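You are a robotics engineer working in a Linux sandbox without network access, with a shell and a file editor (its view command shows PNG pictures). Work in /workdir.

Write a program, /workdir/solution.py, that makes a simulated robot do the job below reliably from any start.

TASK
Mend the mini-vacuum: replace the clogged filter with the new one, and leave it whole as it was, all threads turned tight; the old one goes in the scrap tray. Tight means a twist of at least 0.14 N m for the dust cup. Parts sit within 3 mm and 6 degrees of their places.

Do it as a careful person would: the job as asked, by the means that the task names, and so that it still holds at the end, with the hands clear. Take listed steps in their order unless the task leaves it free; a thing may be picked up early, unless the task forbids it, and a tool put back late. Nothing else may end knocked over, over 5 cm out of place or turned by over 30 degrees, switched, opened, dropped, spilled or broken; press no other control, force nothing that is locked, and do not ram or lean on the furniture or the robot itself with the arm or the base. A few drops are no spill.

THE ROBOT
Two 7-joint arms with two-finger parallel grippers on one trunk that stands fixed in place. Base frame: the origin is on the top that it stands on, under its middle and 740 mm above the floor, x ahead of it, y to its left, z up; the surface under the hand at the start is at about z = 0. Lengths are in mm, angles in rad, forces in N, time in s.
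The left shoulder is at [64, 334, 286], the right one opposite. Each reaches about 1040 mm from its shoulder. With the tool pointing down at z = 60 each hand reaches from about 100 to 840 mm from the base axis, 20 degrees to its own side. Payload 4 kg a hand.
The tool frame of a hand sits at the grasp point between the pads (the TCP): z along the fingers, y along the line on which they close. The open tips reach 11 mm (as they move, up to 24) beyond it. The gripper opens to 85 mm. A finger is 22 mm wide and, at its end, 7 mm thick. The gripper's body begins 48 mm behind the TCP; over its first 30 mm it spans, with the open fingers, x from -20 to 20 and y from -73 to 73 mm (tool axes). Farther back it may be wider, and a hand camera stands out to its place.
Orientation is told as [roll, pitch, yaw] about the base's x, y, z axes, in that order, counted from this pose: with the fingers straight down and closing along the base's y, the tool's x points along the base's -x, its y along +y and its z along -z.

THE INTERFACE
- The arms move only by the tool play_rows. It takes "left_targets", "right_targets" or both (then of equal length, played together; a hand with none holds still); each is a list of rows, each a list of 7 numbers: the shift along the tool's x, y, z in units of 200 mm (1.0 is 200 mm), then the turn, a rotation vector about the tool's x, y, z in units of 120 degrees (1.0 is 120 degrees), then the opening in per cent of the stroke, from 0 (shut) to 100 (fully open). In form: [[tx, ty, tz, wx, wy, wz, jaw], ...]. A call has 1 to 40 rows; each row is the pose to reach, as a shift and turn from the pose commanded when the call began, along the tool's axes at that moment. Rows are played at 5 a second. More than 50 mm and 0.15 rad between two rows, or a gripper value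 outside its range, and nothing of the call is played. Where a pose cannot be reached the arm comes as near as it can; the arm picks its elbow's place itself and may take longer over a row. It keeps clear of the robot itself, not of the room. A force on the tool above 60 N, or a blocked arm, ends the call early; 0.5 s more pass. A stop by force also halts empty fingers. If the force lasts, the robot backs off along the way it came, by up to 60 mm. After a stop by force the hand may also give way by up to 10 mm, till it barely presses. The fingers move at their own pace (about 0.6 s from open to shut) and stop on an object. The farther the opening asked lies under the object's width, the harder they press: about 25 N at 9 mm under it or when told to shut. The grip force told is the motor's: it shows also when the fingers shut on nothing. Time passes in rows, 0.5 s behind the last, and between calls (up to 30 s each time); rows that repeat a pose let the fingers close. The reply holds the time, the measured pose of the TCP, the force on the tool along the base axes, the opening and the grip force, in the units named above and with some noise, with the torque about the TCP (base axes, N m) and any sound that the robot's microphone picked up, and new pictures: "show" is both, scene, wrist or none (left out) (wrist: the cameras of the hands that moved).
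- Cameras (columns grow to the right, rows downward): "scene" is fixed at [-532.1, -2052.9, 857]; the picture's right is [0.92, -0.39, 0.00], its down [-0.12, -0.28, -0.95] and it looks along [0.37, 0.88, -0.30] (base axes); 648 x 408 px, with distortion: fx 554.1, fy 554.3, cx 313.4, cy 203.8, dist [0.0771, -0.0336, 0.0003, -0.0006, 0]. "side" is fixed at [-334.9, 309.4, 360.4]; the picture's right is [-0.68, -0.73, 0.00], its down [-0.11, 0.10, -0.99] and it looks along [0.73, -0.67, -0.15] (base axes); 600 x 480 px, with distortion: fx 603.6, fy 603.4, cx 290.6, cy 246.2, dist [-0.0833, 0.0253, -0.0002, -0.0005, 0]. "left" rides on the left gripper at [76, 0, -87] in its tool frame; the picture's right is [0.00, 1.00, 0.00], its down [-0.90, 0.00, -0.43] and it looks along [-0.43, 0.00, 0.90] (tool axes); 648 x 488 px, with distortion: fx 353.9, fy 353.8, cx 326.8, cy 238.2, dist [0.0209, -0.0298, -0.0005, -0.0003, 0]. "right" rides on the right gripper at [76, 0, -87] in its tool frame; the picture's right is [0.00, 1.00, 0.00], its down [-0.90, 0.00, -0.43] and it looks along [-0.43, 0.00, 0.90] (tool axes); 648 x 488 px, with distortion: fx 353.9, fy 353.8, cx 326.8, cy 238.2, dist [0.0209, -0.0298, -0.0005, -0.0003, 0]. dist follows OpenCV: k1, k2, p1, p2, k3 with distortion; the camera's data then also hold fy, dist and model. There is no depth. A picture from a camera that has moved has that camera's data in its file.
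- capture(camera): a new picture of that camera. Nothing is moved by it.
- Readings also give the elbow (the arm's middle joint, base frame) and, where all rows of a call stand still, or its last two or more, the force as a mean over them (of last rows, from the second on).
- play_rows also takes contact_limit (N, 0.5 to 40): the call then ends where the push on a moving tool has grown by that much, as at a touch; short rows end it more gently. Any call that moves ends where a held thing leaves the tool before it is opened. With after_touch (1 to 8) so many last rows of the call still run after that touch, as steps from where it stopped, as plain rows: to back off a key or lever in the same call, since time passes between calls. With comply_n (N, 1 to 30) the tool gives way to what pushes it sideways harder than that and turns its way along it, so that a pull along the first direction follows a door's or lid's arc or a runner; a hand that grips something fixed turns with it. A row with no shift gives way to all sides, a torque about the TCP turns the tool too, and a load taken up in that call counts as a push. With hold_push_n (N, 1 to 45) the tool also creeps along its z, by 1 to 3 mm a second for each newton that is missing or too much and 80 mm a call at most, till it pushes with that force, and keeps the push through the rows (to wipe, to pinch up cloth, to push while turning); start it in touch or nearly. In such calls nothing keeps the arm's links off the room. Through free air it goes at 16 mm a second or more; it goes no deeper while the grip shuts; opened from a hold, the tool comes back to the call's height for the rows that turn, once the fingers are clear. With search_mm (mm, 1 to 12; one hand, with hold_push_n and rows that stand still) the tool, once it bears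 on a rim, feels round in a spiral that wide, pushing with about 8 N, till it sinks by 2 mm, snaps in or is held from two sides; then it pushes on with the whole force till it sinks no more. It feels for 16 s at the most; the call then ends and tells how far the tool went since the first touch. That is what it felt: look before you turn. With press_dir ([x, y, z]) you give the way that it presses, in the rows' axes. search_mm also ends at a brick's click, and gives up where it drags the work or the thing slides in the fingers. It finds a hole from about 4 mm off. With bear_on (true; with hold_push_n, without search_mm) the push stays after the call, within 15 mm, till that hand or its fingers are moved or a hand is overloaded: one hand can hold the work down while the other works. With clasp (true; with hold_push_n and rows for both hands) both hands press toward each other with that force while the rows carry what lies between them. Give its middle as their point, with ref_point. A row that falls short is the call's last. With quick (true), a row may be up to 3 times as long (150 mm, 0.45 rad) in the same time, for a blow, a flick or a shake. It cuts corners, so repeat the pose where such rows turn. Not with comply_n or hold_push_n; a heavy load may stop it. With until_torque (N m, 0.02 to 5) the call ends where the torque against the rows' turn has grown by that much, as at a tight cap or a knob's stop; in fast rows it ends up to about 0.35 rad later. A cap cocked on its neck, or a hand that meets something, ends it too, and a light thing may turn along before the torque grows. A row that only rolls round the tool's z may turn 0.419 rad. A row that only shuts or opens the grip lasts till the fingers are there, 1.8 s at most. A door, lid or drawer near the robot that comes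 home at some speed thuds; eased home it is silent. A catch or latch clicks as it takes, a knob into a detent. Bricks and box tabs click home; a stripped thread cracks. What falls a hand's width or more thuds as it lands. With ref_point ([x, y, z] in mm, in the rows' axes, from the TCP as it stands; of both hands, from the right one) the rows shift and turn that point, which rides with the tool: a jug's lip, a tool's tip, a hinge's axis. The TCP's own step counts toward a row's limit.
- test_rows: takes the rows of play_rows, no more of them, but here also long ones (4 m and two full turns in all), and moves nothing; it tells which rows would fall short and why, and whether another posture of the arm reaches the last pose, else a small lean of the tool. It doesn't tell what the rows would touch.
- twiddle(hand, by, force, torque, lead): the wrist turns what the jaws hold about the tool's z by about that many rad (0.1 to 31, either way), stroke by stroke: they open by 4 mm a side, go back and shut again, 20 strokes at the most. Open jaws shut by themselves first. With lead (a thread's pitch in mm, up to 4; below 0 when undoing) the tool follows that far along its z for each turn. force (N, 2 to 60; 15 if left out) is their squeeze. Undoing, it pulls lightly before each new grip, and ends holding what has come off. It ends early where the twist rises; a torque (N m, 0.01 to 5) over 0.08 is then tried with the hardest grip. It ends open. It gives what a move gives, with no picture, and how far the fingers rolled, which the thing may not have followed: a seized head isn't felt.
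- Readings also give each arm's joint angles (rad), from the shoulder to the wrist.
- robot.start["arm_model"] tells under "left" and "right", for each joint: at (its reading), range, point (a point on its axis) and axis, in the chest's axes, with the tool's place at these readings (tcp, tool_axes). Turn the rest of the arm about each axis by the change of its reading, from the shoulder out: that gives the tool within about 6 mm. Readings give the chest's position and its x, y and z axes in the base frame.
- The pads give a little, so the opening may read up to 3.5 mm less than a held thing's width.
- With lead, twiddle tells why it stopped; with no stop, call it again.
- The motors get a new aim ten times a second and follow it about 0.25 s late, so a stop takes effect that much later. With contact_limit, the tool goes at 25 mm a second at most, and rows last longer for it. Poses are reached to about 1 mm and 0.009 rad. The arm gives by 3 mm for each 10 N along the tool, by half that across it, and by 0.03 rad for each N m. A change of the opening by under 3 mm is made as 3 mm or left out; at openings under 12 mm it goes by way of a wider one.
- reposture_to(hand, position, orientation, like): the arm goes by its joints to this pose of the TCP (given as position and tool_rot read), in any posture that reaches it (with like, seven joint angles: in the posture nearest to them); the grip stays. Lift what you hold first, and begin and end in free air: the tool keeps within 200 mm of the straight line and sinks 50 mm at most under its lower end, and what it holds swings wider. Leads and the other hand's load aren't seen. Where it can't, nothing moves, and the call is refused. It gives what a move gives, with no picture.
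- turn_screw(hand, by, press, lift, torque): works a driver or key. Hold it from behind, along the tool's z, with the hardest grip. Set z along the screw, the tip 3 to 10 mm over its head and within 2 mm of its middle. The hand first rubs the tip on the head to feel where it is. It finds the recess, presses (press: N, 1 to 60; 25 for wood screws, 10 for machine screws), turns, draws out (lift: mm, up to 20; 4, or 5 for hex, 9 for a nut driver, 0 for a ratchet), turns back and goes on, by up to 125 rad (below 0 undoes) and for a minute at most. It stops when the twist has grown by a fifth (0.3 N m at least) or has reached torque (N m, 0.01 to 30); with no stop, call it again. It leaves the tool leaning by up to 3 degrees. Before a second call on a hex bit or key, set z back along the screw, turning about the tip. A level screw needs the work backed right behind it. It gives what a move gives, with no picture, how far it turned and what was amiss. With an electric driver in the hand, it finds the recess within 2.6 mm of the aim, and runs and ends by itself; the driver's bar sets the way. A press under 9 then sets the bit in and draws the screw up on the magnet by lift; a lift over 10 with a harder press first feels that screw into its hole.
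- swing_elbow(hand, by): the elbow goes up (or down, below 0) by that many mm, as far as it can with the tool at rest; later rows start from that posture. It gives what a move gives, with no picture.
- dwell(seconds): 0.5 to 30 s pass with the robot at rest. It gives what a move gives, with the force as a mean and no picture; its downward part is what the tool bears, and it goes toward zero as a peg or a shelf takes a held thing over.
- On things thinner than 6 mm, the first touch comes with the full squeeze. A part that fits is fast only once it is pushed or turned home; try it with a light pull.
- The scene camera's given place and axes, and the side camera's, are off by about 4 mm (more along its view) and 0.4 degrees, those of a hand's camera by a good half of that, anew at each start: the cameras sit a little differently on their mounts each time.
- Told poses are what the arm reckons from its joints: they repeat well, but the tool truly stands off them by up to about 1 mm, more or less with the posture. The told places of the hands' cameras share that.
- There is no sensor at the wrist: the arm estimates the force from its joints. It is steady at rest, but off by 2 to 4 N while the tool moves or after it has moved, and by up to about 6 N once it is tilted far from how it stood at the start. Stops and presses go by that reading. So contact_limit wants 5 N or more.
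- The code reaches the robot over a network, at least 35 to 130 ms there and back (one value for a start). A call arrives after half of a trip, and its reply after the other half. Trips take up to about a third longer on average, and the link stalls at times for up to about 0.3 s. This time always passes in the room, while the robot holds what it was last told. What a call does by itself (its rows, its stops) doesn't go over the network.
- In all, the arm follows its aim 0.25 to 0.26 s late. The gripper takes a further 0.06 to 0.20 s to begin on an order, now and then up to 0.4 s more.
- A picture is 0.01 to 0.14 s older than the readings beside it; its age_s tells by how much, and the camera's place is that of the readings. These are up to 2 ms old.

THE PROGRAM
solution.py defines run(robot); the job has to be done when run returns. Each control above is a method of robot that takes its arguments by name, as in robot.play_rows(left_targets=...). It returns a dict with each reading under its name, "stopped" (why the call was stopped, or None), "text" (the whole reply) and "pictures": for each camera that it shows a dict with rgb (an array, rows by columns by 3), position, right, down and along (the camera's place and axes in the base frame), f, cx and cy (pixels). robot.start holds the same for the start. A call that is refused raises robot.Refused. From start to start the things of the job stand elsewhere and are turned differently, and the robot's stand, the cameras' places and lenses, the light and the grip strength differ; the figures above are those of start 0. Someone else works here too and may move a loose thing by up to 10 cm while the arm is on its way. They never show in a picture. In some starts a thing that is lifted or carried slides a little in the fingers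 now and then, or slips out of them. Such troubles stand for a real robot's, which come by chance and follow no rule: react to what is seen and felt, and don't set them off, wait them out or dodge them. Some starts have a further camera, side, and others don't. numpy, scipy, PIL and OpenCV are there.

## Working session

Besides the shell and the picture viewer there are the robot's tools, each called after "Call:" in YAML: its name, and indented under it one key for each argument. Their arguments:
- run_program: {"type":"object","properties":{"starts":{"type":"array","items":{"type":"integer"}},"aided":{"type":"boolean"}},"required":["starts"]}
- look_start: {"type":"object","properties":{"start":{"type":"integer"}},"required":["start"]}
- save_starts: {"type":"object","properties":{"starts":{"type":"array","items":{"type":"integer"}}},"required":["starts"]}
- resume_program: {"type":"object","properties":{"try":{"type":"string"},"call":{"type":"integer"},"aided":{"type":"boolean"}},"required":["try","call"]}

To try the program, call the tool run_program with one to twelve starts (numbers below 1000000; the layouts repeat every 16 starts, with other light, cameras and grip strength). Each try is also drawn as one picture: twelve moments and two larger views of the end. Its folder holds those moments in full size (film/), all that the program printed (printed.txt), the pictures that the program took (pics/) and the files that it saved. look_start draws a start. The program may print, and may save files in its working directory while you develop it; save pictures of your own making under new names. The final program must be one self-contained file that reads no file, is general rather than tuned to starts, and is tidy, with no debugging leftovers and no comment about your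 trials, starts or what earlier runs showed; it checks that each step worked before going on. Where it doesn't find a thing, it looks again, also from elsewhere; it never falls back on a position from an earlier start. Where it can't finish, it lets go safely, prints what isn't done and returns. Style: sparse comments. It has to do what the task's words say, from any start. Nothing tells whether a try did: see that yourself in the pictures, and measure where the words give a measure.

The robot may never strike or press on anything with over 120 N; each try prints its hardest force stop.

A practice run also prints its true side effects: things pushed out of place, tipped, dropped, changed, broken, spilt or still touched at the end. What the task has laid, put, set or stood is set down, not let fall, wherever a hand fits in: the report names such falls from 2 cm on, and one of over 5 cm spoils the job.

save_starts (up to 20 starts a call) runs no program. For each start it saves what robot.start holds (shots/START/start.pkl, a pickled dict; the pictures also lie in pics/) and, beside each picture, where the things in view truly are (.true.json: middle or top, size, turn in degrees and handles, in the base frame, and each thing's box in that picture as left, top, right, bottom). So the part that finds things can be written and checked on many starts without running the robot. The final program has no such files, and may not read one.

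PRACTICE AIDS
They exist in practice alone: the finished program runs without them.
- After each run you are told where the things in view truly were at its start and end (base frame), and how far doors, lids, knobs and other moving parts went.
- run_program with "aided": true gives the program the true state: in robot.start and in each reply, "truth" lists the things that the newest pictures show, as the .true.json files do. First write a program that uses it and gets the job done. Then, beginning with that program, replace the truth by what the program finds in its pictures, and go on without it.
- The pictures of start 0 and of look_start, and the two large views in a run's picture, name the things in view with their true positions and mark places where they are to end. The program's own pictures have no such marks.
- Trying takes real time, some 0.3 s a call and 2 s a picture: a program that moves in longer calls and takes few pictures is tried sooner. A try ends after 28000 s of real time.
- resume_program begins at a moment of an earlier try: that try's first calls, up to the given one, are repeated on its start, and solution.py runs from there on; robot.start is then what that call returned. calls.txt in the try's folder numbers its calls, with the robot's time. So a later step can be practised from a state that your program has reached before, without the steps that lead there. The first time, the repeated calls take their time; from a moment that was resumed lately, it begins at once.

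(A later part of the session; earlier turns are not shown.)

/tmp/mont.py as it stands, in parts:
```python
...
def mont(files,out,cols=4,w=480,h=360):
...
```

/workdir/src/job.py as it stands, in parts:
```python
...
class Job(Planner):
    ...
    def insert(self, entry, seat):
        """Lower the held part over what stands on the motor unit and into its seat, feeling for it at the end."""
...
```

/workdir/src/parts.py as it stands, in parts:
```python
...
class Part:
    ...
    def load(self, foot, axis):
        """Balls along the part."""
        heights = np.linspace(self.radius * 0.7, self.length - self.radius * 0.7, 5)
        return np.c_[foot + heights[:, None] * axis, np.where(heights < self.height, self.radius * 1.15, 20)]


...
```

Call:
run_program:
  starts: [300,301,302,303,304,305,306,307,308,309,310,311]

```text
start 300: the program ran to its end; ended at 435 s after 226 calls; force stops 0; side effects: none; picture: runs/044_start300/film.png
truly, at the start (base frame, mm): vacuum motor unit middle [330.0, -200.0, 69.0], turned -90.0 degrees; new filter middle [189.0, -360.0, 30.0], turned -156.0 degrees; dust cup middle [330.0, -200.0, 168.0], turned -90.0 degrees; crevice nozzle middle [330.0, -200.0, 227.0], turned -90.0 degrees; scrap top [299.0, -335.0, 4.0], turned -98.0 degrees; mophead leaflet middle [439.0, -660.0, 133.0], turned -90.0 degrees; blue spray head middle [410.0, 9.0, 56.0], turned -90.0 degrees; yellow spray head middle [335.0, 9.0, 56.0], turned -90.0 degrees; green spray head middle [485.0, 9.0, 56.0], turned -90.0 degrees; swivel post middle [220.0, -450.0, 28.0], turned 0.0 degrees; scrap tray middle [299.0, -335.0, 15.0], turned -98.0 degrees; dosing cup middle [255.0, -5.0, 28.0], turned -90.0 degrees; peg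 board middle [410.0, 5.0, 26.0], turned -90.0 degrees
truly, at the end (base frame, mm): vacuum motor unit middle [330.0, -201.0, 69.0], turned -89.0 degrees; new filter middle [331.0, -201.0, 140.0], turned -121.0 degrees; dust cup middle [330.0, -201.0, 168.0], turned -91.0 degrees; crevice nozzle middle [330.0, -201.0, 227.0], turned -91.0 degrees; clogged filter middle [313.0, -336.0, 34.0], turned -120.0 degrees; scrap top [299.0, -335.0, 4.0], turned -98.0 degrees; yellow spray head middle [335.0, 9.0, 56.0], turned -90.0 degrees; sprayer leaflet middle [669.0, 250.0, 133.0], turned -90.0 degrees; blue spray head middle [410.0, 9.0, 56.0], turned -90.0 degrees; dosing cup middle [255.0, -5.0, 28.0], turned -90.0 degrees; scrap tray middle [299.0, -335.0, 15.0], turned -98.0 degrees; green spray head middle [485.0, 9.0, 56.0], turned -90.0 degrees; green screw collar middle [255.0, 70.0, 18.0], turned -90.0 degrees; peg board middle [410.0, 5.0, 26.0], turned -90.0 degrees
Done: the new filter is in, the dust cup is tight and the old filter is in the scrap tray.

start 301: the program ran to its end; ended at 434 s after 235 calls; force stops 0; side effects: none; picture: runs/044_start301/film.png
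truly, at the start (base frame, mm): vacuum motor unit middle [280.0, -250.0, 69.0], turned -90.0 degrees; new filter middle [340.0, -195.0, 30.0], turned -22.0 degrees; dust cup middle [280.0, -250.0, 168.0], turned -90.0 degrees; crevice nozzle middle [280.0, -250.0, 227.0], turned -90.0 degrees; scrap top [411.0, -343.0, 4.0], turned -88.0 degrees; green spray head middle [435.0, -41.0, 56.0], turned -90.0 degrees; blue spray head middle [360.0, -41.0, 56.0], turned -90.0 degrees; yellow spray head middle [285.0, -41.0, 56.0], turned -90.0 degrees; scrap tray middle [411.0, -343.0, 15.0], turned -88.0 degrees; peg board middle [360.0, -45.0, 26.0], turned -90.0 degrees; vacuum leaflet middle [597.0, -267.0, 133.0], turned -89.0 degrees; mophead leaflet middle [389.0, -710.0, 133.0], turned -90.0 degrees; sprayer leaflet middle [619.0, 200.0, 133.0], turned -90.0 degrees; light switch rocker middle [735.0, -700.0, 453.0], turned to 7.0 degrees (shut -7.0, open 7.0); swivel post middle [170.0, -500.0, 28.0], turned 0.0 degrees; dosing cup middle [205.0, -55.0, 28.0], turned -90.0 degrees
truly, at the end (base frame, mm): vacuum motor unit middle [280.0, -249.0, 69.0], turned -94.0 degrees; new filter middle [280.0, -249.0, 140.0], turned -15.0 degrees; dust cup middle [280.0, -249.0, 168.0], turned -92.0 degrees; crevice nozzle middle [280.0, -249.0, 227.0], turned -92.0 degrees; clogged filter middle [410.0, -342.0, 34.0], turned -132.0 degrees; scrap top [411.0, -343.0, 4.0], turned -88.0 degrees; yellow spray head middle [285.0, -41.0, 56.0], turned -90.0 degrees; sprayer leaflet middle [619.0, 200.0, 133.0], turned -90.0 degrees; blue spray head middle [360.0, -41.0, 56.0], turned -90.0 degrees; dosing cup middle [205.0, -55.0, 28.0], turned -90.0 degrees; green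 spray head middle [435.0, -41.0, 56.0], turned -90.0 degrees; green screw collar middle [205.0, 20.0, 18.0], turned -90.0 degrees; peg board middle [360.0, -45.0, 26.0], turned -90.0 degrees; scrap tray middle [411.0, -343.0, 15.0], turned -88.0 degrees
truly, parts that move: light switch rocker turns from -7 (shut) to 7 (open) degrees: 7 at the start, 7 to 7 on the way, 7 at the end
Done: the new filter is in, the dust cup is tight and the old filter is in the scrap tray.

start 302: the program ran to its end; ended at 475 s after 248 calls; force stops 0; side effects: none; picture: runs/044_start302/film.png
truly, at the start (base frame, mm): vacuum motor unit middle [230.0, -200.0, 69.0], turned -90.0 degrees; new filter middle [102.0, -176.0, 30.0], turned -139.0 degrees; dust cup middle [230.0, -200.0, 168.0], turned -90.0 degrees; crevice nozzle middle [230.0, -200.0, 227.0], turned -90.0 degrees; scrap top [254.0, -326.0, 4.0], turned 166.0 degrees; mophead leaflet middle [339.0, -660.0, 133.0], turned -90.0 degrees; light switch rocker middle [685.0, -650.0, 453.0], turned to 7.0 degrees (shut -7.0, open 7.0); green spray head middle [385.0, 9.0, 56.0], turned -90.0 degrees; blue spray head middle [310.0, 9.0, 56.0], turned -90.0 degrees; yellow spray head middle [235.0, 9.0, 56.0], turned -90.0 degrees; vacuum leaflet middle [558.0, -307.0, 133.0], turned -93.0 degrees; scrap tray middle [254.0, -326.0, 15.0], turned 166.0 degrees; swivel post middle [120.0, -450.0, 28.0], turned 0.0 degrees; peg board middle [310.0, 5.0, 26.0], turned -90.0 degrees
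truly, at the end (base frame, mm): vacuum motor unit middle [230.0, -201.0, 69.0], turned -84.0 degrees; new filter middle [230.0, -201.0, 140.0], turned -172.0 degrees; dust cup middle [230.0, -201.0, 168.0], turned -84.0 degrees; crevice nozzle middle [230.0, -201.0, 227.0], turned -84.0 degrees; clogged filter middle [256.0, -325.0, 34.0], turned -77.0 degrees; scrap top [254.0, -326.0, 4.0], turned 166.0 degrees; sprayer leaflet middle [569.0, 250.0, 133.0], turned -90.0 degrees; yellow spray head middle [235.0, 9.0, 56.0], turned -90.0 degrees; dosing cup middle [155.0, -5.0, 28.0], turned -90.0 degrees; blue spray head middle [310.0, 9.0, 56.0], turned -90.0 degrees; scrap tray middle [254.0, -326.0, 15.0], turned 166.0 degrees; green spray head middle [385.0, 9.0, 56.0], turned -90.0 degrees; green screw collar middle [155.0, 70.0, 18.0], turned -90.0 degrees; peg board middle [310.0, 5.0, 26.0], turned -90.0 degrees
truly, parts that move: light switch rocker turns from -7 (shut) to 7 (open) degrees: 7 at the start, 7 to 7 on the way, 7 at the end
Trying again: the mesh shroud is not where it was.
Done: the new filter is in, the dust cup is tight and the old filter is in the scrap tray.

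start 303: the program ran to its end; ended at 406 s after 226 calls; force stops 0; side effects: none; picture: runs/044_start303/film.png
truly, at the start (base frame, mm): vacuum motor unit middle [280.0, -200.0, 69.0], turned -90.0 degrees; new filter middle [159.0, -286.0, 30.0], turned 150.0 degrees; dust cup middle [280.0, -200.0, 168.0], turned -90.0 degrees; crevice nozzle middle [280.0, -200.0, 227.0], turned -90.0 degrees; scrap top [376.0, -353.0, 4.0], turned -67.0 degrees; mophead leaflet middle [389.0, -660.0, 133.0], turned -90.0 degrees; light switch rocker middle [735.0, -650.0, 453.0], turned to 7.0 degrees (shut -7.0, open 7.0); blue spray head middle [360.0, 9.0, 56.0], turned -90.0 degrees; green spray head middle [435.0, 9.0, 56.0], turned -90.0 degrees; yellow spray head middle [285.0, 9.0, 56.0], turned -90.0 degrees; scrap tray middle [376.0, -353.0, 15.0], turned -67.0 degrees; swivel post middle [170.0, -450.0, 28.0], turned 0.0 degrees; peg board middle [360.0, 5.0, 26.0], turned -90.0 degrees
truly, at the end (base frame, mm): vacuum motor unit middle [280.0, -200.0, 69.0], turned -92.0 degrees; new filter middle [280.0, -200.0, 140.0], turned -177.0 degrees; dust cup middle [280.0, -200.0, 168.0], turned -83.0 degrees; crevice nozzle middle [280.0, -200.0, 227.0], turned -83.0 degrees; clogged filter middle [376.0, -354.0, 34.0], turned -120.0 degrees; scrap top [376.0, -353.0, 4.0], turned -67.0 degrees; yellow spray head middle [285.0, 9.0, 56.0], turned -90.0 degrees; sprayer leaflet middle [619.0, 250.0, 133.0], turned -90.0 degrees; dosing cup middle [205.0, -5.0, 28.0], turned -90.0 degrees; blue spray head middle [360.0, 9.0, 56.0], turned -90.0 degrees; green spray head middle [435.0, 9.0, 56.0], turned -90.0 degrees; green screw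 collar middle [205.0, 70.0, 18.0], turned -90.0 degrees; peg board middle [360.0, 5.0, 26.0], turned -90.0 degrees; scrap tray middle [376.0, -353.0, 15.0], turned -67.0 degrees
truly, parts that move: light switch rocker turns from -7 (shut) to 7 (open) degrees: 7 at the start, 7 to 7 on the way, 7 at the end
Done: the new filter is in, the dust cup is tight and the old filter is in the scrap tray.

start 304: the program ran to its end; ended at 500 s after 248 calls; force stops 0; side effects: none; picture: runs/044_start304/film.png
truly, at the start (base frame, mm): vacuum motor unit middle [230.0, -200.0, 69.0], turned -90.0 degrees; new filter middle [144.0, -363.0, 30.0], turned -21.0 degrees; dust cup middle [230.0, -200.0, 168.0], turned -90.0 degrees; crevice nozzle middle [230.0, -200.0, 227.0], turned -90.0 degrees; scrap top [274.0, -344.0, 4.0], turned -104.0 degrees; mophead leaflet middle [339.0, -660.0, 133.0], turned -90.0 degrees; green spray head middle [385.0, 9.0, 56.0], turned -90.0 degrees; blue spray head middle [310.0, 9.0, 56.0], turned -90.0 degrees; yellow spray head middle [235.0, 9.0, 56.0], turned -90.0 degrees; vacuum leaflet middle [564.0, -239.0, 133.0], turned -90.0 degrees; scrap tray middle [274.0, -344.0, 15.0], turned -104.0 degrees; peg board middle [310.0, 5.0, 26.0], turned -90.0 degrees
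truly, at the end (base frame, mm): vacuum motor unit middle [231.0, -200.0, 69.0], turned -85.0 degrees; new filter middle [231.0, -200.0, 140.0], turned 37.0 degrees; dust cup middle [231.0, -200.0, 168.0], turned -84.0 degrees; crevice nozzle middle [231.0, -200.0, 227.0], turned -84.0 degrees; clogged filter middle [275.0, -342.0, 34.0], turned -125.0 degrees; scrap top [274.0, -344.0, 4.0], turned -104.0 degrees; sprayer leaflet middle [569.0, 250.0, 133.0], turned -90.0 degrees; yellow spray head middle [235.0, 9.0, 56.0], turned -90.0 degrees; dosing cup middle [155.0, -5.0, 28.0], turned -90.0 degrees; blue spray head middle [310.0, 9.0, 56.0], turned -90.0 degrees; scrap tray middle [274.0, -344.0, 15.0], turned -104.0 degrees; green spray head middle [385.0, 9.0, 56.0], turned -90.0 degrees; green screw collar middle [155.0, 70.0, 18.0], turned -90.0 degrees; peg board middle [310.0, 5.0, 26.0], turned -90.0 degrees; swivel post middle [120.0, -450.0, 28.0], turned 0.0 degrees
Trying again: the mesh shroud is not where it was.
Done: the new filter is in, the dust cup is tight and the old filter is in the scrap tray.

start 305: the program ran to its end; ended at 463 s after 242 calls; force stops 0; side effects: none; picture: runs/044_start305/film.png
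truly, at the start (base frame, mm): vacuum motor unit middle [280.0, -200.0, 69.0], turned -90.0 degrees; new filter middle [310.0, -81.0, 30.0], turned -118.0 degrees; dust cup middle [280.0, -200.0, 168.0], turned -90.0 degrees; crevice nozzle middle [280.0, -200.0, 227.0], turned -90.0 degrees; scrap top [249.0, -329.0, 4.0], turned -89.0 degrees; green spray head middle [435.0, 9.0, 56.0], turned -90.0 degrees; blue spray head middle [360.0, 9.0, 56.0], turned -90.0 degrees; yellow spray head middle [285.0, 9.0, 56.0], turned -90.0 degrees; vacuum leaflet middle [605.0, -192.0, 133.0], turned -90.0 degrees; mophead leaflet middle [389.0, -660.0, 133.0], turned -90.0 degrees; peg board middle [360.0, 5.0, 26.0], turned -90.0 degrees; light switch rocker middle [735.0, -650.0, 453.0], turned to 7.0 degrees (shut -7.0, open 7.0); dosing cup middle [205.0, -5.0, 28.0], turned -90.0 degrees; sprayer leaflet middle [619.0, 250.0, 133.0], turned -90.0 degrees; green screw collar middle [205.0, 70.0, 18.0], turned -90.0 degrees; swivel post middle [170.0, -450.0, 28.0], turned 0.0 degrees
truly, at the end (base frame, mm): vacuum motor unit middle [280.0, -201.0, 69.0], turned -88.0 degrees; new filter middle [280.0, -200.0, 140.0], turned -178.0 degrees; dust cup middle [280.0, -201.0, 168.0], turned -88.0 degrees; crevice nozzle middle [280.0, -201.0, 227.0], turned -88.0 degrees; clogged filter middle [249.0, -328.0, 34.0], turned -102.0 degrees; scrap top [249.0, -329.0, 4.0], turned -89.0 degrees; sprayer leaflet middle [619.0, 250.0, 133.0], turned -90.0 degrees; yellow spray head middle [285.0, 9.0, 56.0], turned -90.0 degrees; dosing cup middle [205.0, -5.0, 28.0], turned -90.0 degrees; blue spray head middle [360.0, 9.0, 56.0], turned -90.0 degrees; scrap tray middle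 [249.0, -329.0, 15.0], turned -89.0 degrees; green spray head middle [435.0, 9.0, 56.0], turned -90.0 degrees; green screw collar middle [205.0, 70.0, 18.0], turned -90.0 degrees; peg board middle [360.0, 5.0, 26.0], turned -90.0 degrees
truly, parts that move: light switch rocker turns from -7 (shut) to 7 (open) degrees: 7 at the start, 7 to 7 on the way, 7 at the end
Trying again: the mesh shroud is not where it was.
Done: the new filter is in, the dust cup is tight and the old filter is in the scrap tray.

start 306: the program ran to its end; ended at 394 s after 226 calls; force stops 0; side effects: none; picture: runs/044_start306/film.png
truly, at the start (base frame, mm): vacuum motor unit middle [230.0, -200.0, 69.0], turned -90.0 degrees; new filter middle [188.0, -134.0, 30.0], turned 31.0 degrees; dust cup middle [230.0, -200.0, 168.0], turned -90.0 degrees; crevice nozzle middle [230.0, -200.0, 227.0], turned -90.0 degrees; scrap top [229.0, -348.0, 4.0], turned -94.0 degrees; light switch rocker middle [685.0, -650.0, 453.0], turned to 7.0 degrees (shut -7.0, open 7.0); mophead leaflet middle [339.0, -660.0, 133.0], turned -90.0 degrees; green spray head middle [385.0, 9.0, 56.0], turned -90.0 degrees; blue spray head middle [310.0, 9.0, 56.0], turned -90.0 degrees; yellow spray head middle [235.0, 9.0, 56.0], turned -90.0 degrees; peg board middle [310.0, 5.0, 26.0], turned -90.0 degrees
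truly, at the end (base frame, mm): vacuum motor unit middle [230.0, -200.0, 69.0], turned -90.0 degrees; new filter middle [230.0, -199.0, 140.0], turned -37.0 degrees; dust cup middle [230.0, -200.0, 168.0], turned -90.0 degrees; crevice nozzle middle [230.0, -200.0, 227.0], turned -90.0 degrees; clogged filter middle [229.0, -348.0, 34.0], turned -156.0 degrees; scrap top [229.0, -348.0, 4.0], turned -94.0 degrees; sprayer leaflet middle [569.0, 250.0, 133.0], turned -90.0 degrees; yellow spray head middle [235.0, 9.0, 56.0], turned -90.0 degrees; dosing cup middle [155.0, -5.0, 28.0], turned -90.0 degrees; blue spray head middle [310.0, 9.0, 56.0], turned -90.0 degrees; scrap tray middle [229.0, -348.0, 15.0], turned -94.0 degrees; green spray head middle [385.0, 9.0, 56.0], turned -90.0 degrees; green screw collar middle [155.0, 70.0, 18.0], turned -90.0 degrees; peg board middle [310.0, 5.0, 26.0], turned -90.0 degrees; swivel post middle [120.0, -450.0, 28.0], turned 0.0 degrees
truly, parts that move: light switch rocker turns from -7 (shut) to 7 (open) degrees: 7 at the start, 7 to 7 on the way, 7 at the end
Done: the new filter is in, the dust cup is tight and the old filter is in the scrap tray.

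start 307: the program ran to its end; ended at 412 s after 226 calls; force stops 0; side effects: none; picture: runs/044_start307/film.png
truly, at the start (base frame, mm): vacuum motor unit middle [230.0, -200.0, 69.0], turned -90.0 degrees; new filter middle [155.0, -143.0, 30.0], turned 159.0 degrees; dust cup middle [230.0, -200.0, 168.0], turned -90.0 degrees; crevice nozzle middle [230.0, -200.0, 227.0], turned -90.0 degrees; scrap top [279.0, -344.0, 4.0], turned -59.0 degrees; mophead leaflet middle [339.0, -660.0, 133.0], turned -90.0 degrees; light switch rocker middle [685.0, -650.0, 453.0], turned to 7.0 degrees (shut -7.0, open 7.0); green spray head middle [385.0, 9.0, 56.0], turned -90.0 degrees; blue spray head middle [310.0, 9.0, 56.0], turned -90.0 degrees; scrap tray middle [279.0, -344.0, 15.0], turned -59.0 degrees; yellow spray head middle [235.0, 9.0, 56.0], turned -90.0 degrees; swivel post middle [120.0, -450.0, 28.0], turned 0.0 degrees; vacuum leaflet middle [556.0, -226.0, 133.0], turned -92.0 degrees; peg board middle [310.0, 5.0, 26.0], turned -90.0 degrees
truly, at the end (base frame, mm): vacuum motor unit middle [230.0, -201.0, 69.0], turned -89.0 degrees; new filter middle [230.0, -201.0, 140.0], turned 82.0 degrees; dust cup middle [230.0, -201.0, 168.0], turned -90.0 degrees; crevice nozzle middle [230.0, -201.0, 227.0], turned -90.0 degrees; clogged filter middle [279.0, -345.0, 34.0], turned -120.0 degrees; scrap top [279.0, -344.0, 4.0], turned -59.0 degrees; sprayer leaflet middle [569.0, 250.0, 133.0], turned -90.0 degrees; yellow spray head middle [235.0, 9.0, 56.0], turned -90.0 degrees; dosing cup middle [155.0, -5.0, 28.0], turned -90.0 degrees; blue spray head middle [310.0, 9.0, 56.0], turned -90.0 degrees; scrap tray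 middle [279.0, -344.0, 15.0], turned -59.0 degrees; green spray head middle [385.0, 9.0, 56.0], turned -90.0 degrees; green screw collar middle [155.0, 70.0, 18.0], turned -90.0 degrees; peg board middle [310.0, 5.0, 26.0], turned -90.0 degrees; swivel post middle [120.0, -450.0, 28.0], turned 0.0 degrees
truly, parts that move: light switch rocker turns from -7 (shut) to 7 (open) degrees: 7 at the start, 7 to 7 on the way, 7 at the end
Done: the new filter is in, the dust cup is tight and the old filter is in the scrap tray.

start 308: the program ran to its end; ended at 540 s after 295 calls; force stops 0; side effects: none; picture: runs/044_start308/film.png
truly, at the start (base frame, mm): vacuum motor unit middle [280.0, -200.0, 69.0], turned -90.0 degrees; new filter middle [184.0, -147.0, 30.0], turned 19.0 degrees; dust cup middle [280.0, -200.0, 168.0], turned -90.0 degrees; crevice nozzle middle [280.0, -200.0, 227.0], turned -90.0 degrees; scrap top [229.0, -332.0, 4.0], turned -114.0 degrees; green spray head middle [435.0, 9.0, 56.0], turned -90.0 degrees; blue spray head middle [360.0, 9.0, 56.0], turned -90.0 degrees; mophead leaflet middle [389.0, -660.0, 133.0], turned -90.0 degrees; vacuum leaflet middle [585.0, -197.0, 133.0], turned -93.0 degrees; yellow spray head middle [285.0, 9.0, 56.0], turned -90.0 degrees; peg board middle [360.0, 5.0, 26.0], turned -90.0 degrees; swivel post middle [170.0, -450.0, 28.0], turned 0.0 degrees; scrap tray middle [229.0, -332.0, 15.0], turned -114.0 degrees; dosing cup middle [205.0, -5.0, 28.0], turned -90.0 degrees
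truly, at the end (base frame, mm): vacuum motor unit middle [280.0, -200.0, 69.0], turned -87.0 degrees; new filter middle [280.0, -200.0, 140.0], turned -43.0 degrees; dust cup middle [280.0, -200.0, 168.0], turned -88.0 degrees; crevice nozzle middle [280.0, -200.0, 227.0], turned -88.0 degrees; clogged filter middle [231.0, -330.0, 34.0], turned -141.0 degrees; scrap top [229.0, -332.0, 4.0], turned -114.0 degrees; yellow spray head middle [285.0, 9.0, 56.0], turned -90.0 degrees; sprayer leaflet middle [619.0, 250.0, 133.0], turned -90.0 degrees; dosing cup middle [205.0, -5.0, 28.0], turned -90.0 degrees; blue spray head middle [360.0, 9.0, 56.0], turned -90.0 degrees; scrap tray middle [229.0, -332.0, 15.0], turned -114.0 degrees; green spray head middle [435.0, 9.0, 56.0], turned -90.0 degrees; green screw collar middle [205.0, 70.0, 18.0], turned -90.0 degrees; peg board middle [360.0, 5.0, 26.0], turned -90.0 degrees
Trying again: there is no clear way for the right hand.
Trying again: there is no clear way for the right hand.
Done: the new filter is in, the dust cup is tight and the old filter is in the scrap tray.

start 309: the program ran to its end; ended at 446 s after 247 calls; force stops 0; side effects: none; picture: runs/044_start309/film.png
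truly, at the start (base frame, mm): vacuum motor unit middle [280.0, -200.0, 69.0], turned -90.0 degrees; new filter middle [165.0, -236.0, 30.0], turned -57.0 degrees; dust cup middle [280.0, -200.0, 168.0], turned -90.0 degrees; crevice nozzle middle [280.0, -200.0, 227.0], turned -90.0 degrees; scrap top [377.0, -364.0, 4.0], turned -87.0 degrees; green spray head middle [435.0, 9.0, 56.0], turned -90.0 degrees; blue spray head middle [360.0, 9.0, 56.0], turned -90.0 degrees; yellow spray head middle [285.0, 9.0, 56.0], turned -90.0 degrees; peg board middle [360.0, 5.0, 26.0], turned -90.0 degrees; vacuum leaflet middle [599.0, -290.0, 133.0], turned -90.0 degrees; scrap tray middle [377.0, -364.0, 15.0], turned -87.0 degrees; mophead leaflet middle [389.0, -660.0, 133.0], turned -90.0 degrees; dosing cup middle [205.0, -5.0, 28.0], turned -90.0 degrees; sprayer leaflet middle [619.0, 250.0, 133.0], turned -90.0 degrees; swivel post middle [170.0, -450.0, 28.0], turned 0.0 degrees
truly, at the end (base frame, mm): vacuum motor unit middle [280.0, -199.0, 69.0], turned -89.0 degrees; new filter middle [280.0, -199.0, 140.0], turned -121.0 degrees; dust cup middle [280.0, -199.0, 168.0], turned -91.0 degrees; crevice nozzle middle [280.0, -199.0, 227.0], turned -91.0 degrees; clogged filter middle [378.0, -362.0, 34.0], turned -85.0 degrees; scrap top [377.0, -364.0, 4.0], turned -87.0 degrees; yellow spray head middle [285.0, 9.0, 56.0], turned -90.0 degrees; sprayer leaflet middle [619.0, 250.0, 133.0], turned -90.0 degrees; dosing cup middle [205.0, -5.0, 28.0], turned -90.0 degrees; blue spray head middle [360.0, 9.0, 56.0], turned -90.0 degrees; green spray head middle [435.0, 9.0, 56.0], turned -90.0 degrees; green screw collar middle [205.0, 70.0, 18.0], turned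 -90.0 degrees; peg board middle [360.0, 5.0, 26.0], turned -90.0 degrees
Trying again: the mesh shroud is not where it was.
Done: the new filter is in, the dust cup is tight and the old filter is in the scrap tray.

start 310: the program ran to its end; ended at 397 s after 226 calls; force stops 0; side effects: none; picture: runs/044_start310/film.png
truly, at the start (base frame, mm): vacuum motor unit middle [330.0, -200.0, 69.0], turned -90.0 degrees; new filter middle [188.0, -392.0, 30.0], turned 53.0 degrees; dust cup middle [330.0, -200.0, 168.0], turned -90.0 degrees; crevice nozzle middle [330.0, -200.0, 227.0], turned -90.0 degrees; scrap top [330.0, -357.0, 4.0], turned -95.0 degrees; green spray head middle [485.0, 9.0, 56.0], turned -90.0 degrees; blue spray head middle [410.0, 9.0, 56.0], turned -90.0 degrees; yellow spray head middle [335.0, 9.0, 56.0], turned -90.0 degrees; mophead leaflet middle [439.0, -660.0, 133.0], turned -90.0 degrees; vacuum leaflet middle [650.0, -215.0, 133.0], turned -86.0 degrees; peg board middle [410.0, 5.0, 26.0], turned -90.0 degrees; swivel post middle [220.0, -450.0, 28.0], turned 0.0 degrees; dosing cup middle [255.0, -5.0, 28.0], turned -90.0 degrees; scrap tray middle [330.0, -357.0, 15.0], turned -95.0 degrees; mop frame middle [190.0, -645.0, 24.0], turned -90.0 degrees; green screw collar middle [255.0, 70.0, 18.0], turned -90.0 degrees
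truly, at the end (base frame, mm): vacuum motor unit middle [330.0, -200.0, 69.0], turned -93.0 degrees; new filter middle [330.0, -200.0, 140.0], turned 156.0 degrees; dust cup middle [330.0, -200.0, 168.0], turned -92.0 degrees; crevice nozzle middle [330.0, -200.0, 227.0], turned -92.0 degrees; clogged filter middle [331.0, -357.0, 34.0], turned -144.0 degrees; scrap top [330.0, -357.0, 4.0], turned -95.0 degrees; yellow spray head middle [335.0, 9.0, 56.0], turned -90.0 degrees; sprayer leaflet middle [669.0, 250.0, 133.0], turned -90.0 degrees; dosing cup middle [255.0, -5.0, 28.0], turned -90.0 degrees; blue spray head middle [410.0, 9.0, 56.0], turned -90.0 degrees; green spray head middle [485.0, 9.0, 56.0], turned -90.0 degrees; scrap tray middle [330.0, -357.0, 15.0], turned -95.0 degrees; green screw collar middle [255.0, 70.0, 18.0], turned -90.0 degrees; peg board middle [410.0, 5.0, 26.0], turned -90.0 degrees
Done: the new filter is in, the dust cup is tight and the old filter is in the scrap tray.

start 311: the program ran to its end; ended at 470 s after 245 calls; force stops 0; side effects: none; picture: runs/044_start311/film.png
truly, at the start (base frame, mm): vacuum motor unit middle [280.0, -300.0, 69.0], turned -90.0 degrees; new filter middle [140.0, -341.0, 30.0], turned -48.0 degrees; dust cup middle [280.0, -300.0, 168.0], turned -90.0 degrees; crevice nozzle middle [280.0, -300.0, 227.0], turned -90.0 degrees; scrap top [269.0, -428.0, 4.0], turned 15.0 degrees; green spray head middle [435.0, -91.0, 56.0], turned -90.0 degrees; blue spray head middle [360.0, -91.0, 56.0], turned -90.0 degrees; yellow spray head middle [285.0, -91.0, 56.0], turned -90.0 degrees; light switch rocker middle [735.0, -750.0, 453.0], turned to 7.0 degrees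 (shut -7.0, open 7.0); mophead leaflet middle [389.0, -760.0, 133.0], turned -90.0 degrees; vacuum leaflet middle [609.0, -313.0, 133.0], turned -90.0 degrees; peg board middle [360.0, -95.0, 26.0], turned -90.0 degrees; sprayer leaflet middle [619.0, 150.0, 133.0], turned -90.0 degrees; scrap tray middle [269.0, -428.0, 15.0], turned 15.0 degrees; dosing cup middle [205.0, -105.0, 28.0], turned -90.0 degrees; swivel post middle [170.0, -550.0, 28.0], turned 0.0 degrees
truly, at the end (base frame, mm): vacuum motor unit middle [280.0, -299.0, 69.0], turned -87.0 degrees; new filter middle [281.0, -299.0, 140.0], turned -19.0 degrees; dust cup middle [280.0, -299.0, 168.0], turned -85.0 degrees; crevice nozzle middle [280.0, -299.0, 227.0], turned -85.0 degrees; clogged filter middle [269.0, -427.0, 34.0], turned -151.0 degrees; scrap top [269.0, -428.0, 4.0], turned 15.0 degrees; yellow spray head middle [285.0, -91.0, 56.0], turned -90.0 degrees; sprayer leaflet middle [619.0, 150.0, 133.0], turned -90.0 degrees; blue spray head middle [360.0, -91.0, 56.0], turned -90.0 degrees; dosing cup middle [205.0, -105.0, 28.0], turned -90.0 degrees; green spray head middle [435.0, -91.0, 56.0], turned -90.0 degrees; scrap tray middle [269.0, -428.0, 15.0], turned 15.0 degrees; green screw collar middle [205.0, -30.0, 18.0], turned -90.0 degrees; peg board middle [360.0, -95.0, 26.0], turned -90.0 degrees; yellow bottle middle [450.0, 360.0, 61.0], turned -90.0 degrees
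truly, parts that move: light switch rocker turns from -7 (shut) to 7 (open) degrees: 7 at the start, 7 to 7 on the way, 7 at the end
Trying again: the foam sleeve slipped out of the fingers.
Done: the new filter is in, the dust cup is tight and the old filter is in the scrap tray.
```

View /workdir/runs/044_start311/film.png

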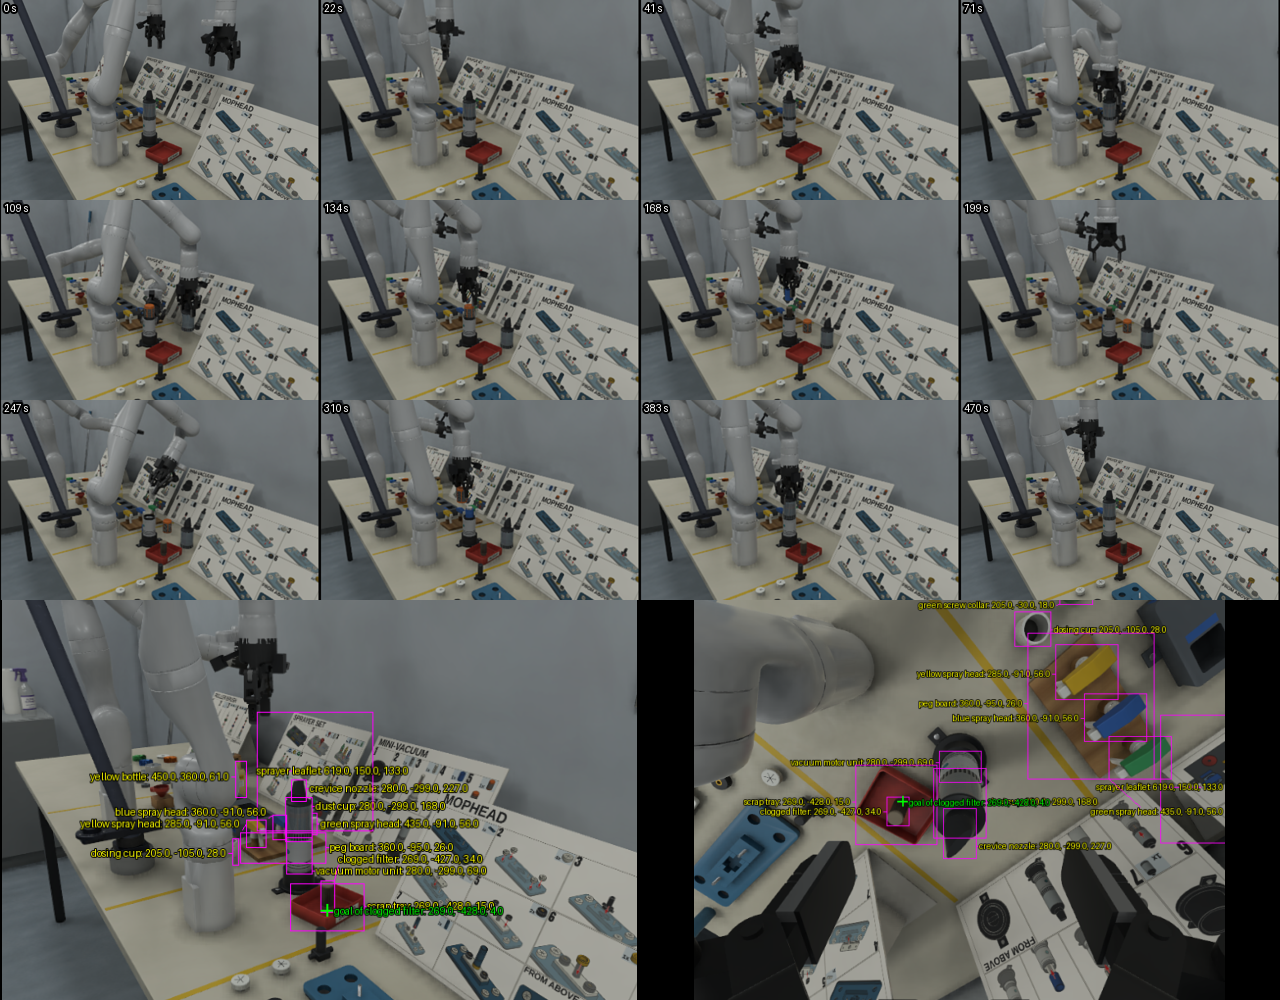

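```bash
cd /workdir; cp solution.py view/solution_044.py; ls runs/044_start302 runs/044_start302/film; ls runs/044_start302/pics | head -8; ls runs/044_start302/pics | wc -l; head -5 runs/044_start302/calls.txt | cut -c1-200; cat tools/mont.py | head -20
```

```text
runs/044_start302:
calls.txt
film
film.png
pics
printed.txt
solution.py

runs/044_start302/film:
00_0s.png
01_24s.png
02_49s.png
03_86s.png
04_109s.png
05_140s.png
06_169s.png
07_213s.png
08_254s.png
09_325s.png
10_393s.png
11_475s.png
000_left.json
000_left.png
000_right.json
000_right.png
000_scene.json
000_scene.png
000_side.json
000_side.png
128
1 0.1 s test_rows
2 5.3 s play_rows
3 10.7 s reposture_to
4 10.8 s test_rows
5 13.4 s play_rows
import cv2, numpy as np, sys
def mont(files,out,cols=4,w=480,h=360):
    ims=[]
    for f in files:
        im=cv2.imread(f)
        if im is None: im=np.zeros((h,w,3),np.uint8)
        s=min(w/im.shape[1],h/im.shape[0]); im=cv2.resize(im,None,fx=s,fy=s,interpolation=cv2.INTER_AREA if s<1 else cv2.INTER_CUBIC)
        c=np.zeros((h,w,3),np.uint8); c[:min(h,im.shape[0]),:min(w,im.shape[1])]=im[:h,:w]
        cv2.putText(c,f[-32:],(4,14),0,0.45,(0,255,255),1)
        ims.append(c)
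    while len(ims)%cols: ims.append(np.zeros((h,w,3),np.uint8))
    cv2.imwrite(out,np.vstack([np.hstack(ims[i:i+cols]) for i in range(0,len(ims),cols)]))
if __name__=='__main__':
    mont(sys.argv[5:],sys.argv[1],int(sys.argv[2]),int(sys.argv[3]),int(sys.argv[4]))
```

```bash
cd /workdir; python3 - <<'E' | head -60
import json,glob,numpy as np
for s in (302,304,305,309,308):
    fs=sorted(glob.glob(f'runs/044_start{s}/pics/*_right.json'))
    out=[]
    for i,f in enumerate(fs):
        j=json.load(open(f)); p=j['position']
        out.append(f"{f.split('/')[-1][:3]}:{p[0]:.0f},{p[1]:.0f},{p[2]:.0f}" )
    hi=[i for i,f in enumerate(fs) if json.load(open(f))['position'][2]>440]
    print(s,len(fs),[fs[i].split('/')[-1][:3] for i in hi])
    if s==308: print(' '.join(out[30:]))
E
```

```text
302 61 ['000', '008', '012', '015', '019', '192', '195', '198', '201', '276', '279', '282', '286']
304 60 ['000', '013', '016', '020', '023', '193', '196', '199', '203', '279', '282', '285', '288']
305 60 ['000', '008', '012', '015', '019', '188', '191', '194', '198', '270', '273', '276', '280']
309 61 ['000', '008', '012', '015', '019', '192', '195', '198', '201', '274', '277', '280', '284']
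308 74 ['000', '008', '012', '015', '019', '326', '329', '332', '335']
144:175,-47,192 148:367,-152,301 156:370,-148,301 159:463,-169,208 161:463,-168,166 167:463,-168,210 170:318,-177,328 177:348,-160,294 179:348,-161,329 182:100,-51,231 188:100,-50,232 191:179,-24,208 193:180,-23,166 199:179,-24,209 202:320,-178,328 209:348,-160,293 211:347,-160,328 214:74,-115,226 220:74,-114,225 223:130,-14,194 225:128,-14,152 231:129,-14,194 234:339,-166,314 240:360,-152,281 242:359,-152,314 245:294,-202,349 249:314,-206,304 254:315,-206,356 257:483,-106,212 259:484,-107,170 265:483,-107,213 268:316,-180,330 276:350,-161,328 279:467,-297,256 281:466,-296,213 286:466,-296,257 290:272,-172,381 296:255,-129,382 305:206,-200,380 307:206,-200,336 326:232,-346,466 329:430,-250,466 332:334,-52,466 335:136,-148,466
```

```bash
cd /workdir; python3 - <<'E'
import sys,glob,json; sys.path.insert(0,'tools')
from mont import mont
files=[]
for s,n in ((302,'192'),(304,'193'),(305,'188'),(309,'192')):
    fs=sorted(glob.glob(f'runs/044_start{s}/pics/*_right.png'))
    i=[f.split('/')[-1][:3] for f in fs].index(n)
    # picture right after the shroud was put down, the one that missed it, the first overview, the one at the new place
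    put=[f for f in fs][14+0]
    files+=[fs[i-1],fs[i],fs[i+4],fs[i+5]]
mont(files,'view/m1.png',4,400,300)
fs=sorted(glob.glob('runs/044_start308/pics/*_right.png'))
sel=[f for f in fs if f.split('/')[-1][:3] in('170','177','179','182','188','202','209','211','214','234','240','242')]
mont(sel,'view/m2.png',4,400,300)
E
```

```text
(no output)
```

View /workdir/view/m1.png

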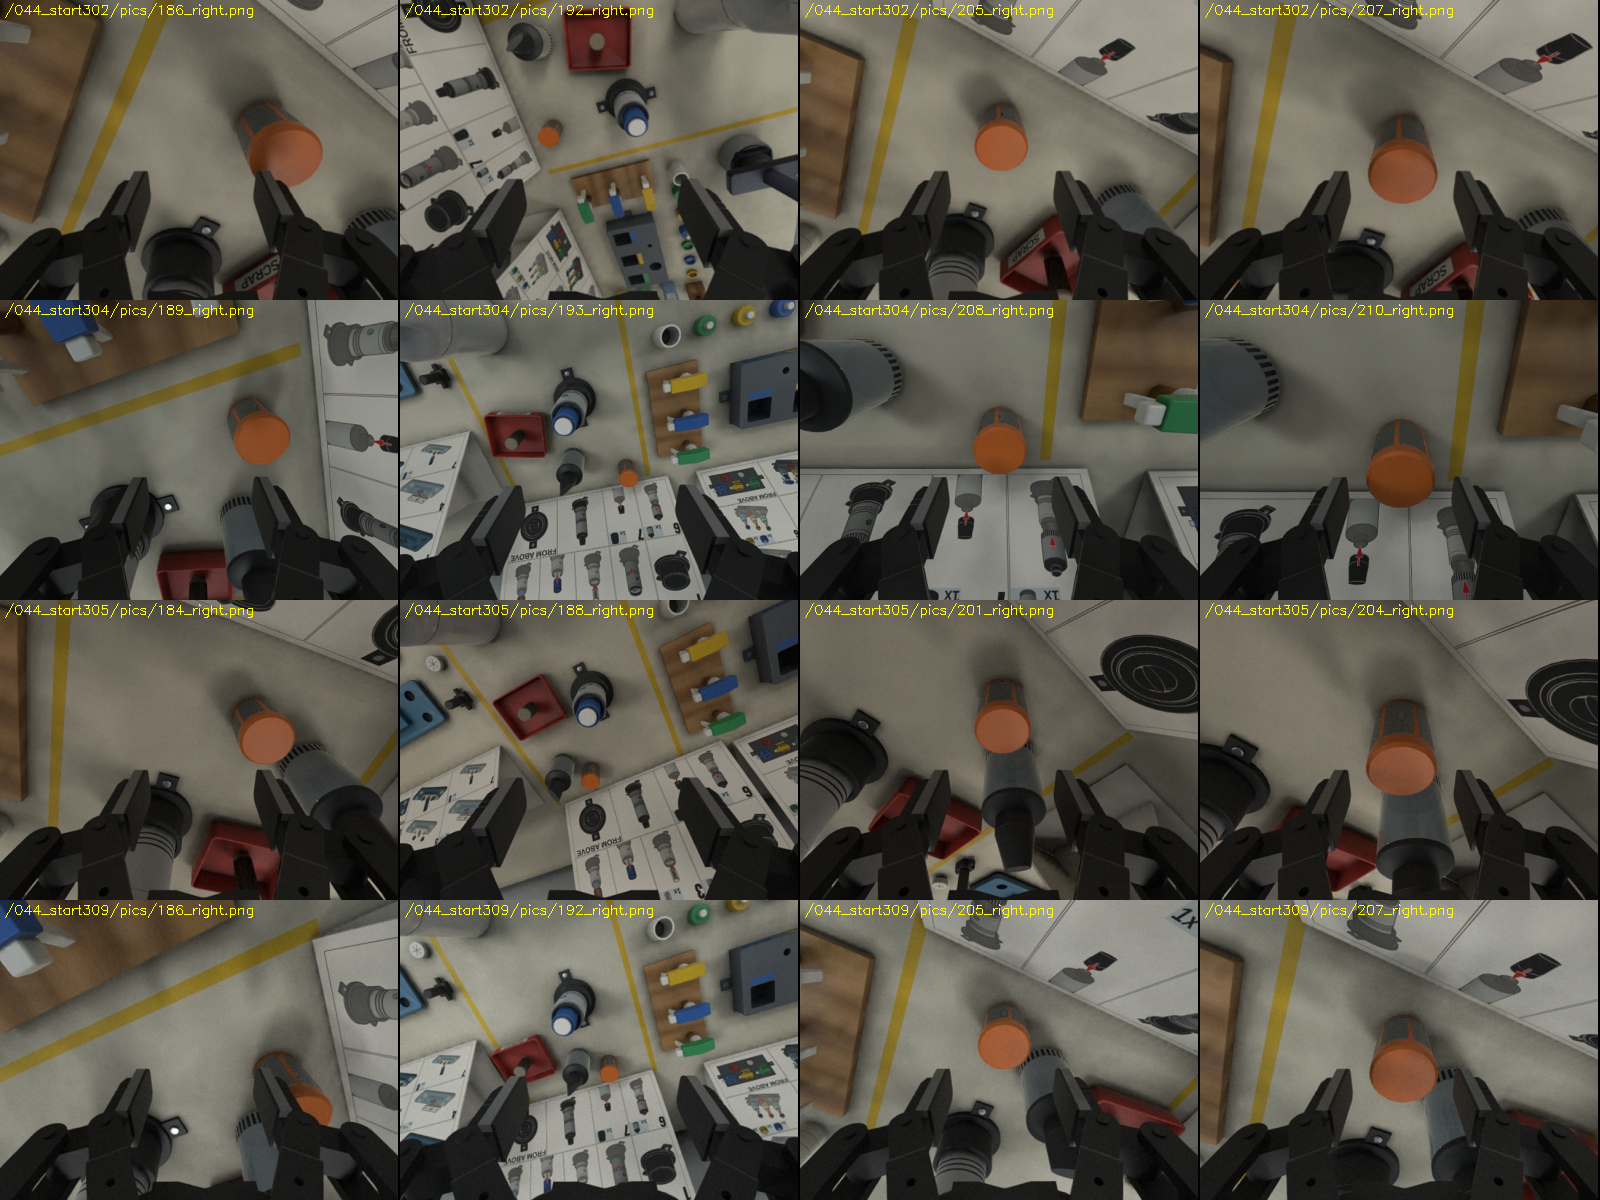

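View /workdir/view/m2.png

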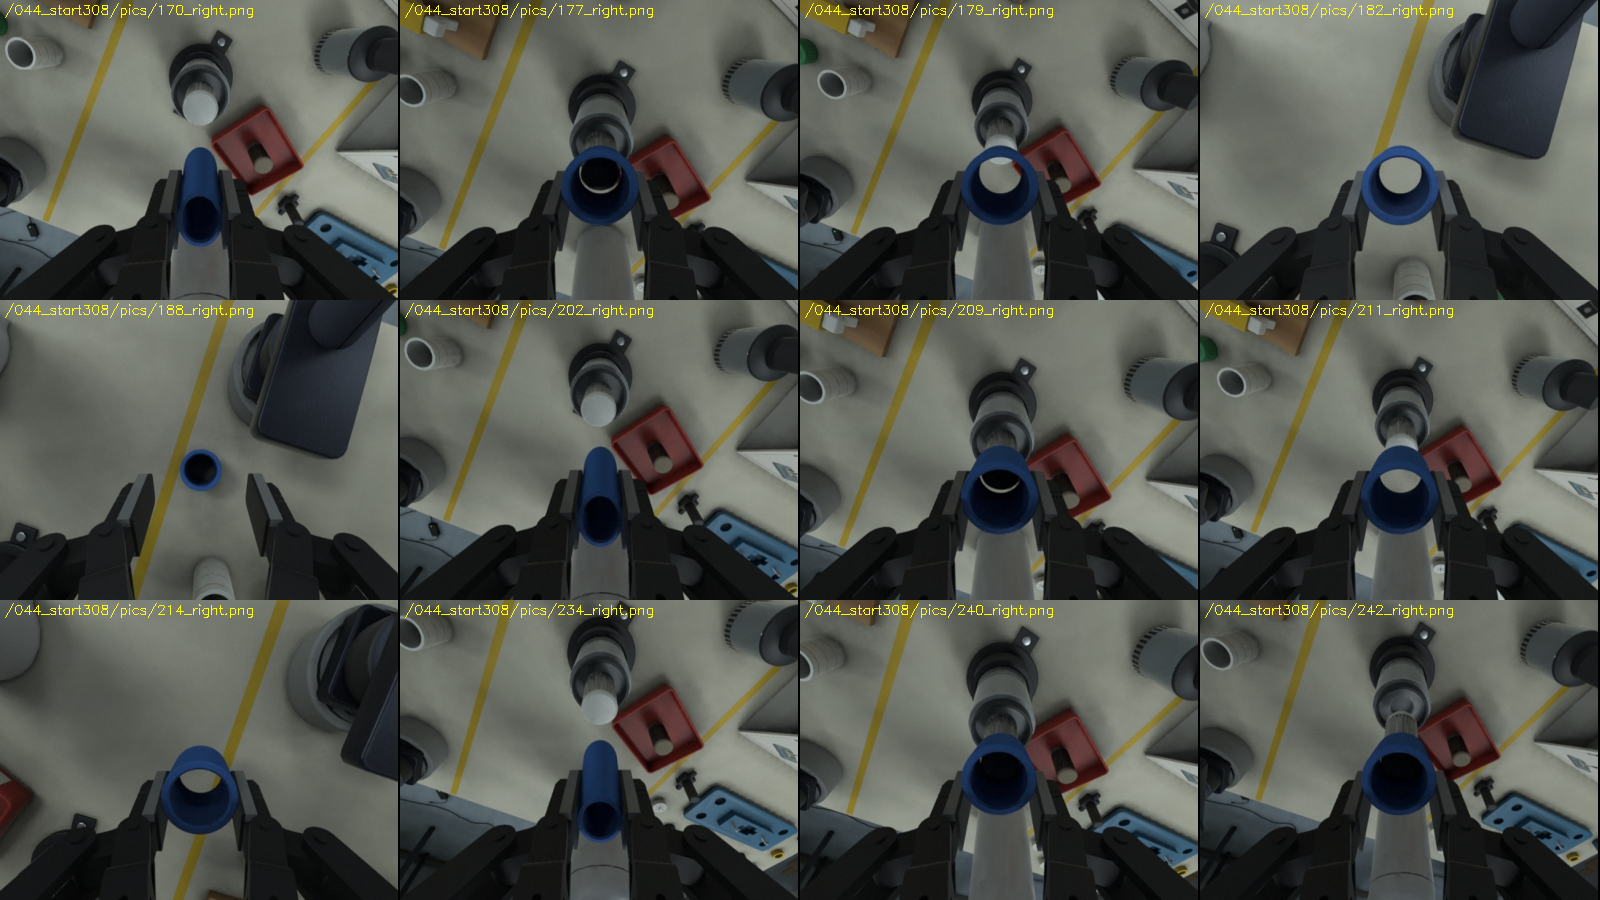

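```bash
cd /workdir; python3 - <<'E'
import sys,glob,json,cv2,numpy as np; sys.path.insert(0,'tools')
from mont import mont
fs=sorted(glob.glob('runs/044_start308/pics/*_right.png'))
sel=[f for f in fs if f.split('/')[-1][:3] in('240','242','245','249','254','268')]
mont(sel,'view/m2.png',3,520,390)
E
for r in 038 040 043; do grep -l "hook_on" runs/${r}_*/log.txt; done; grep -h "insert foam" runs/038_*/log.txt runs/040_*/log.txt runs/043_*/log.txt | awk '{print $4}' | sort | uniq -c
```

```text
runs/038_start201/log.txt
runs/038_start202/log.txt
runs/038_start204/log.txt
runs/040_start240/log.txt
runs/040_start241/log.txt
runs/040_start246/log.txt
runs/043_start253/log.txt
runs/043_start257/log.txt
      9 False
     39 True
```

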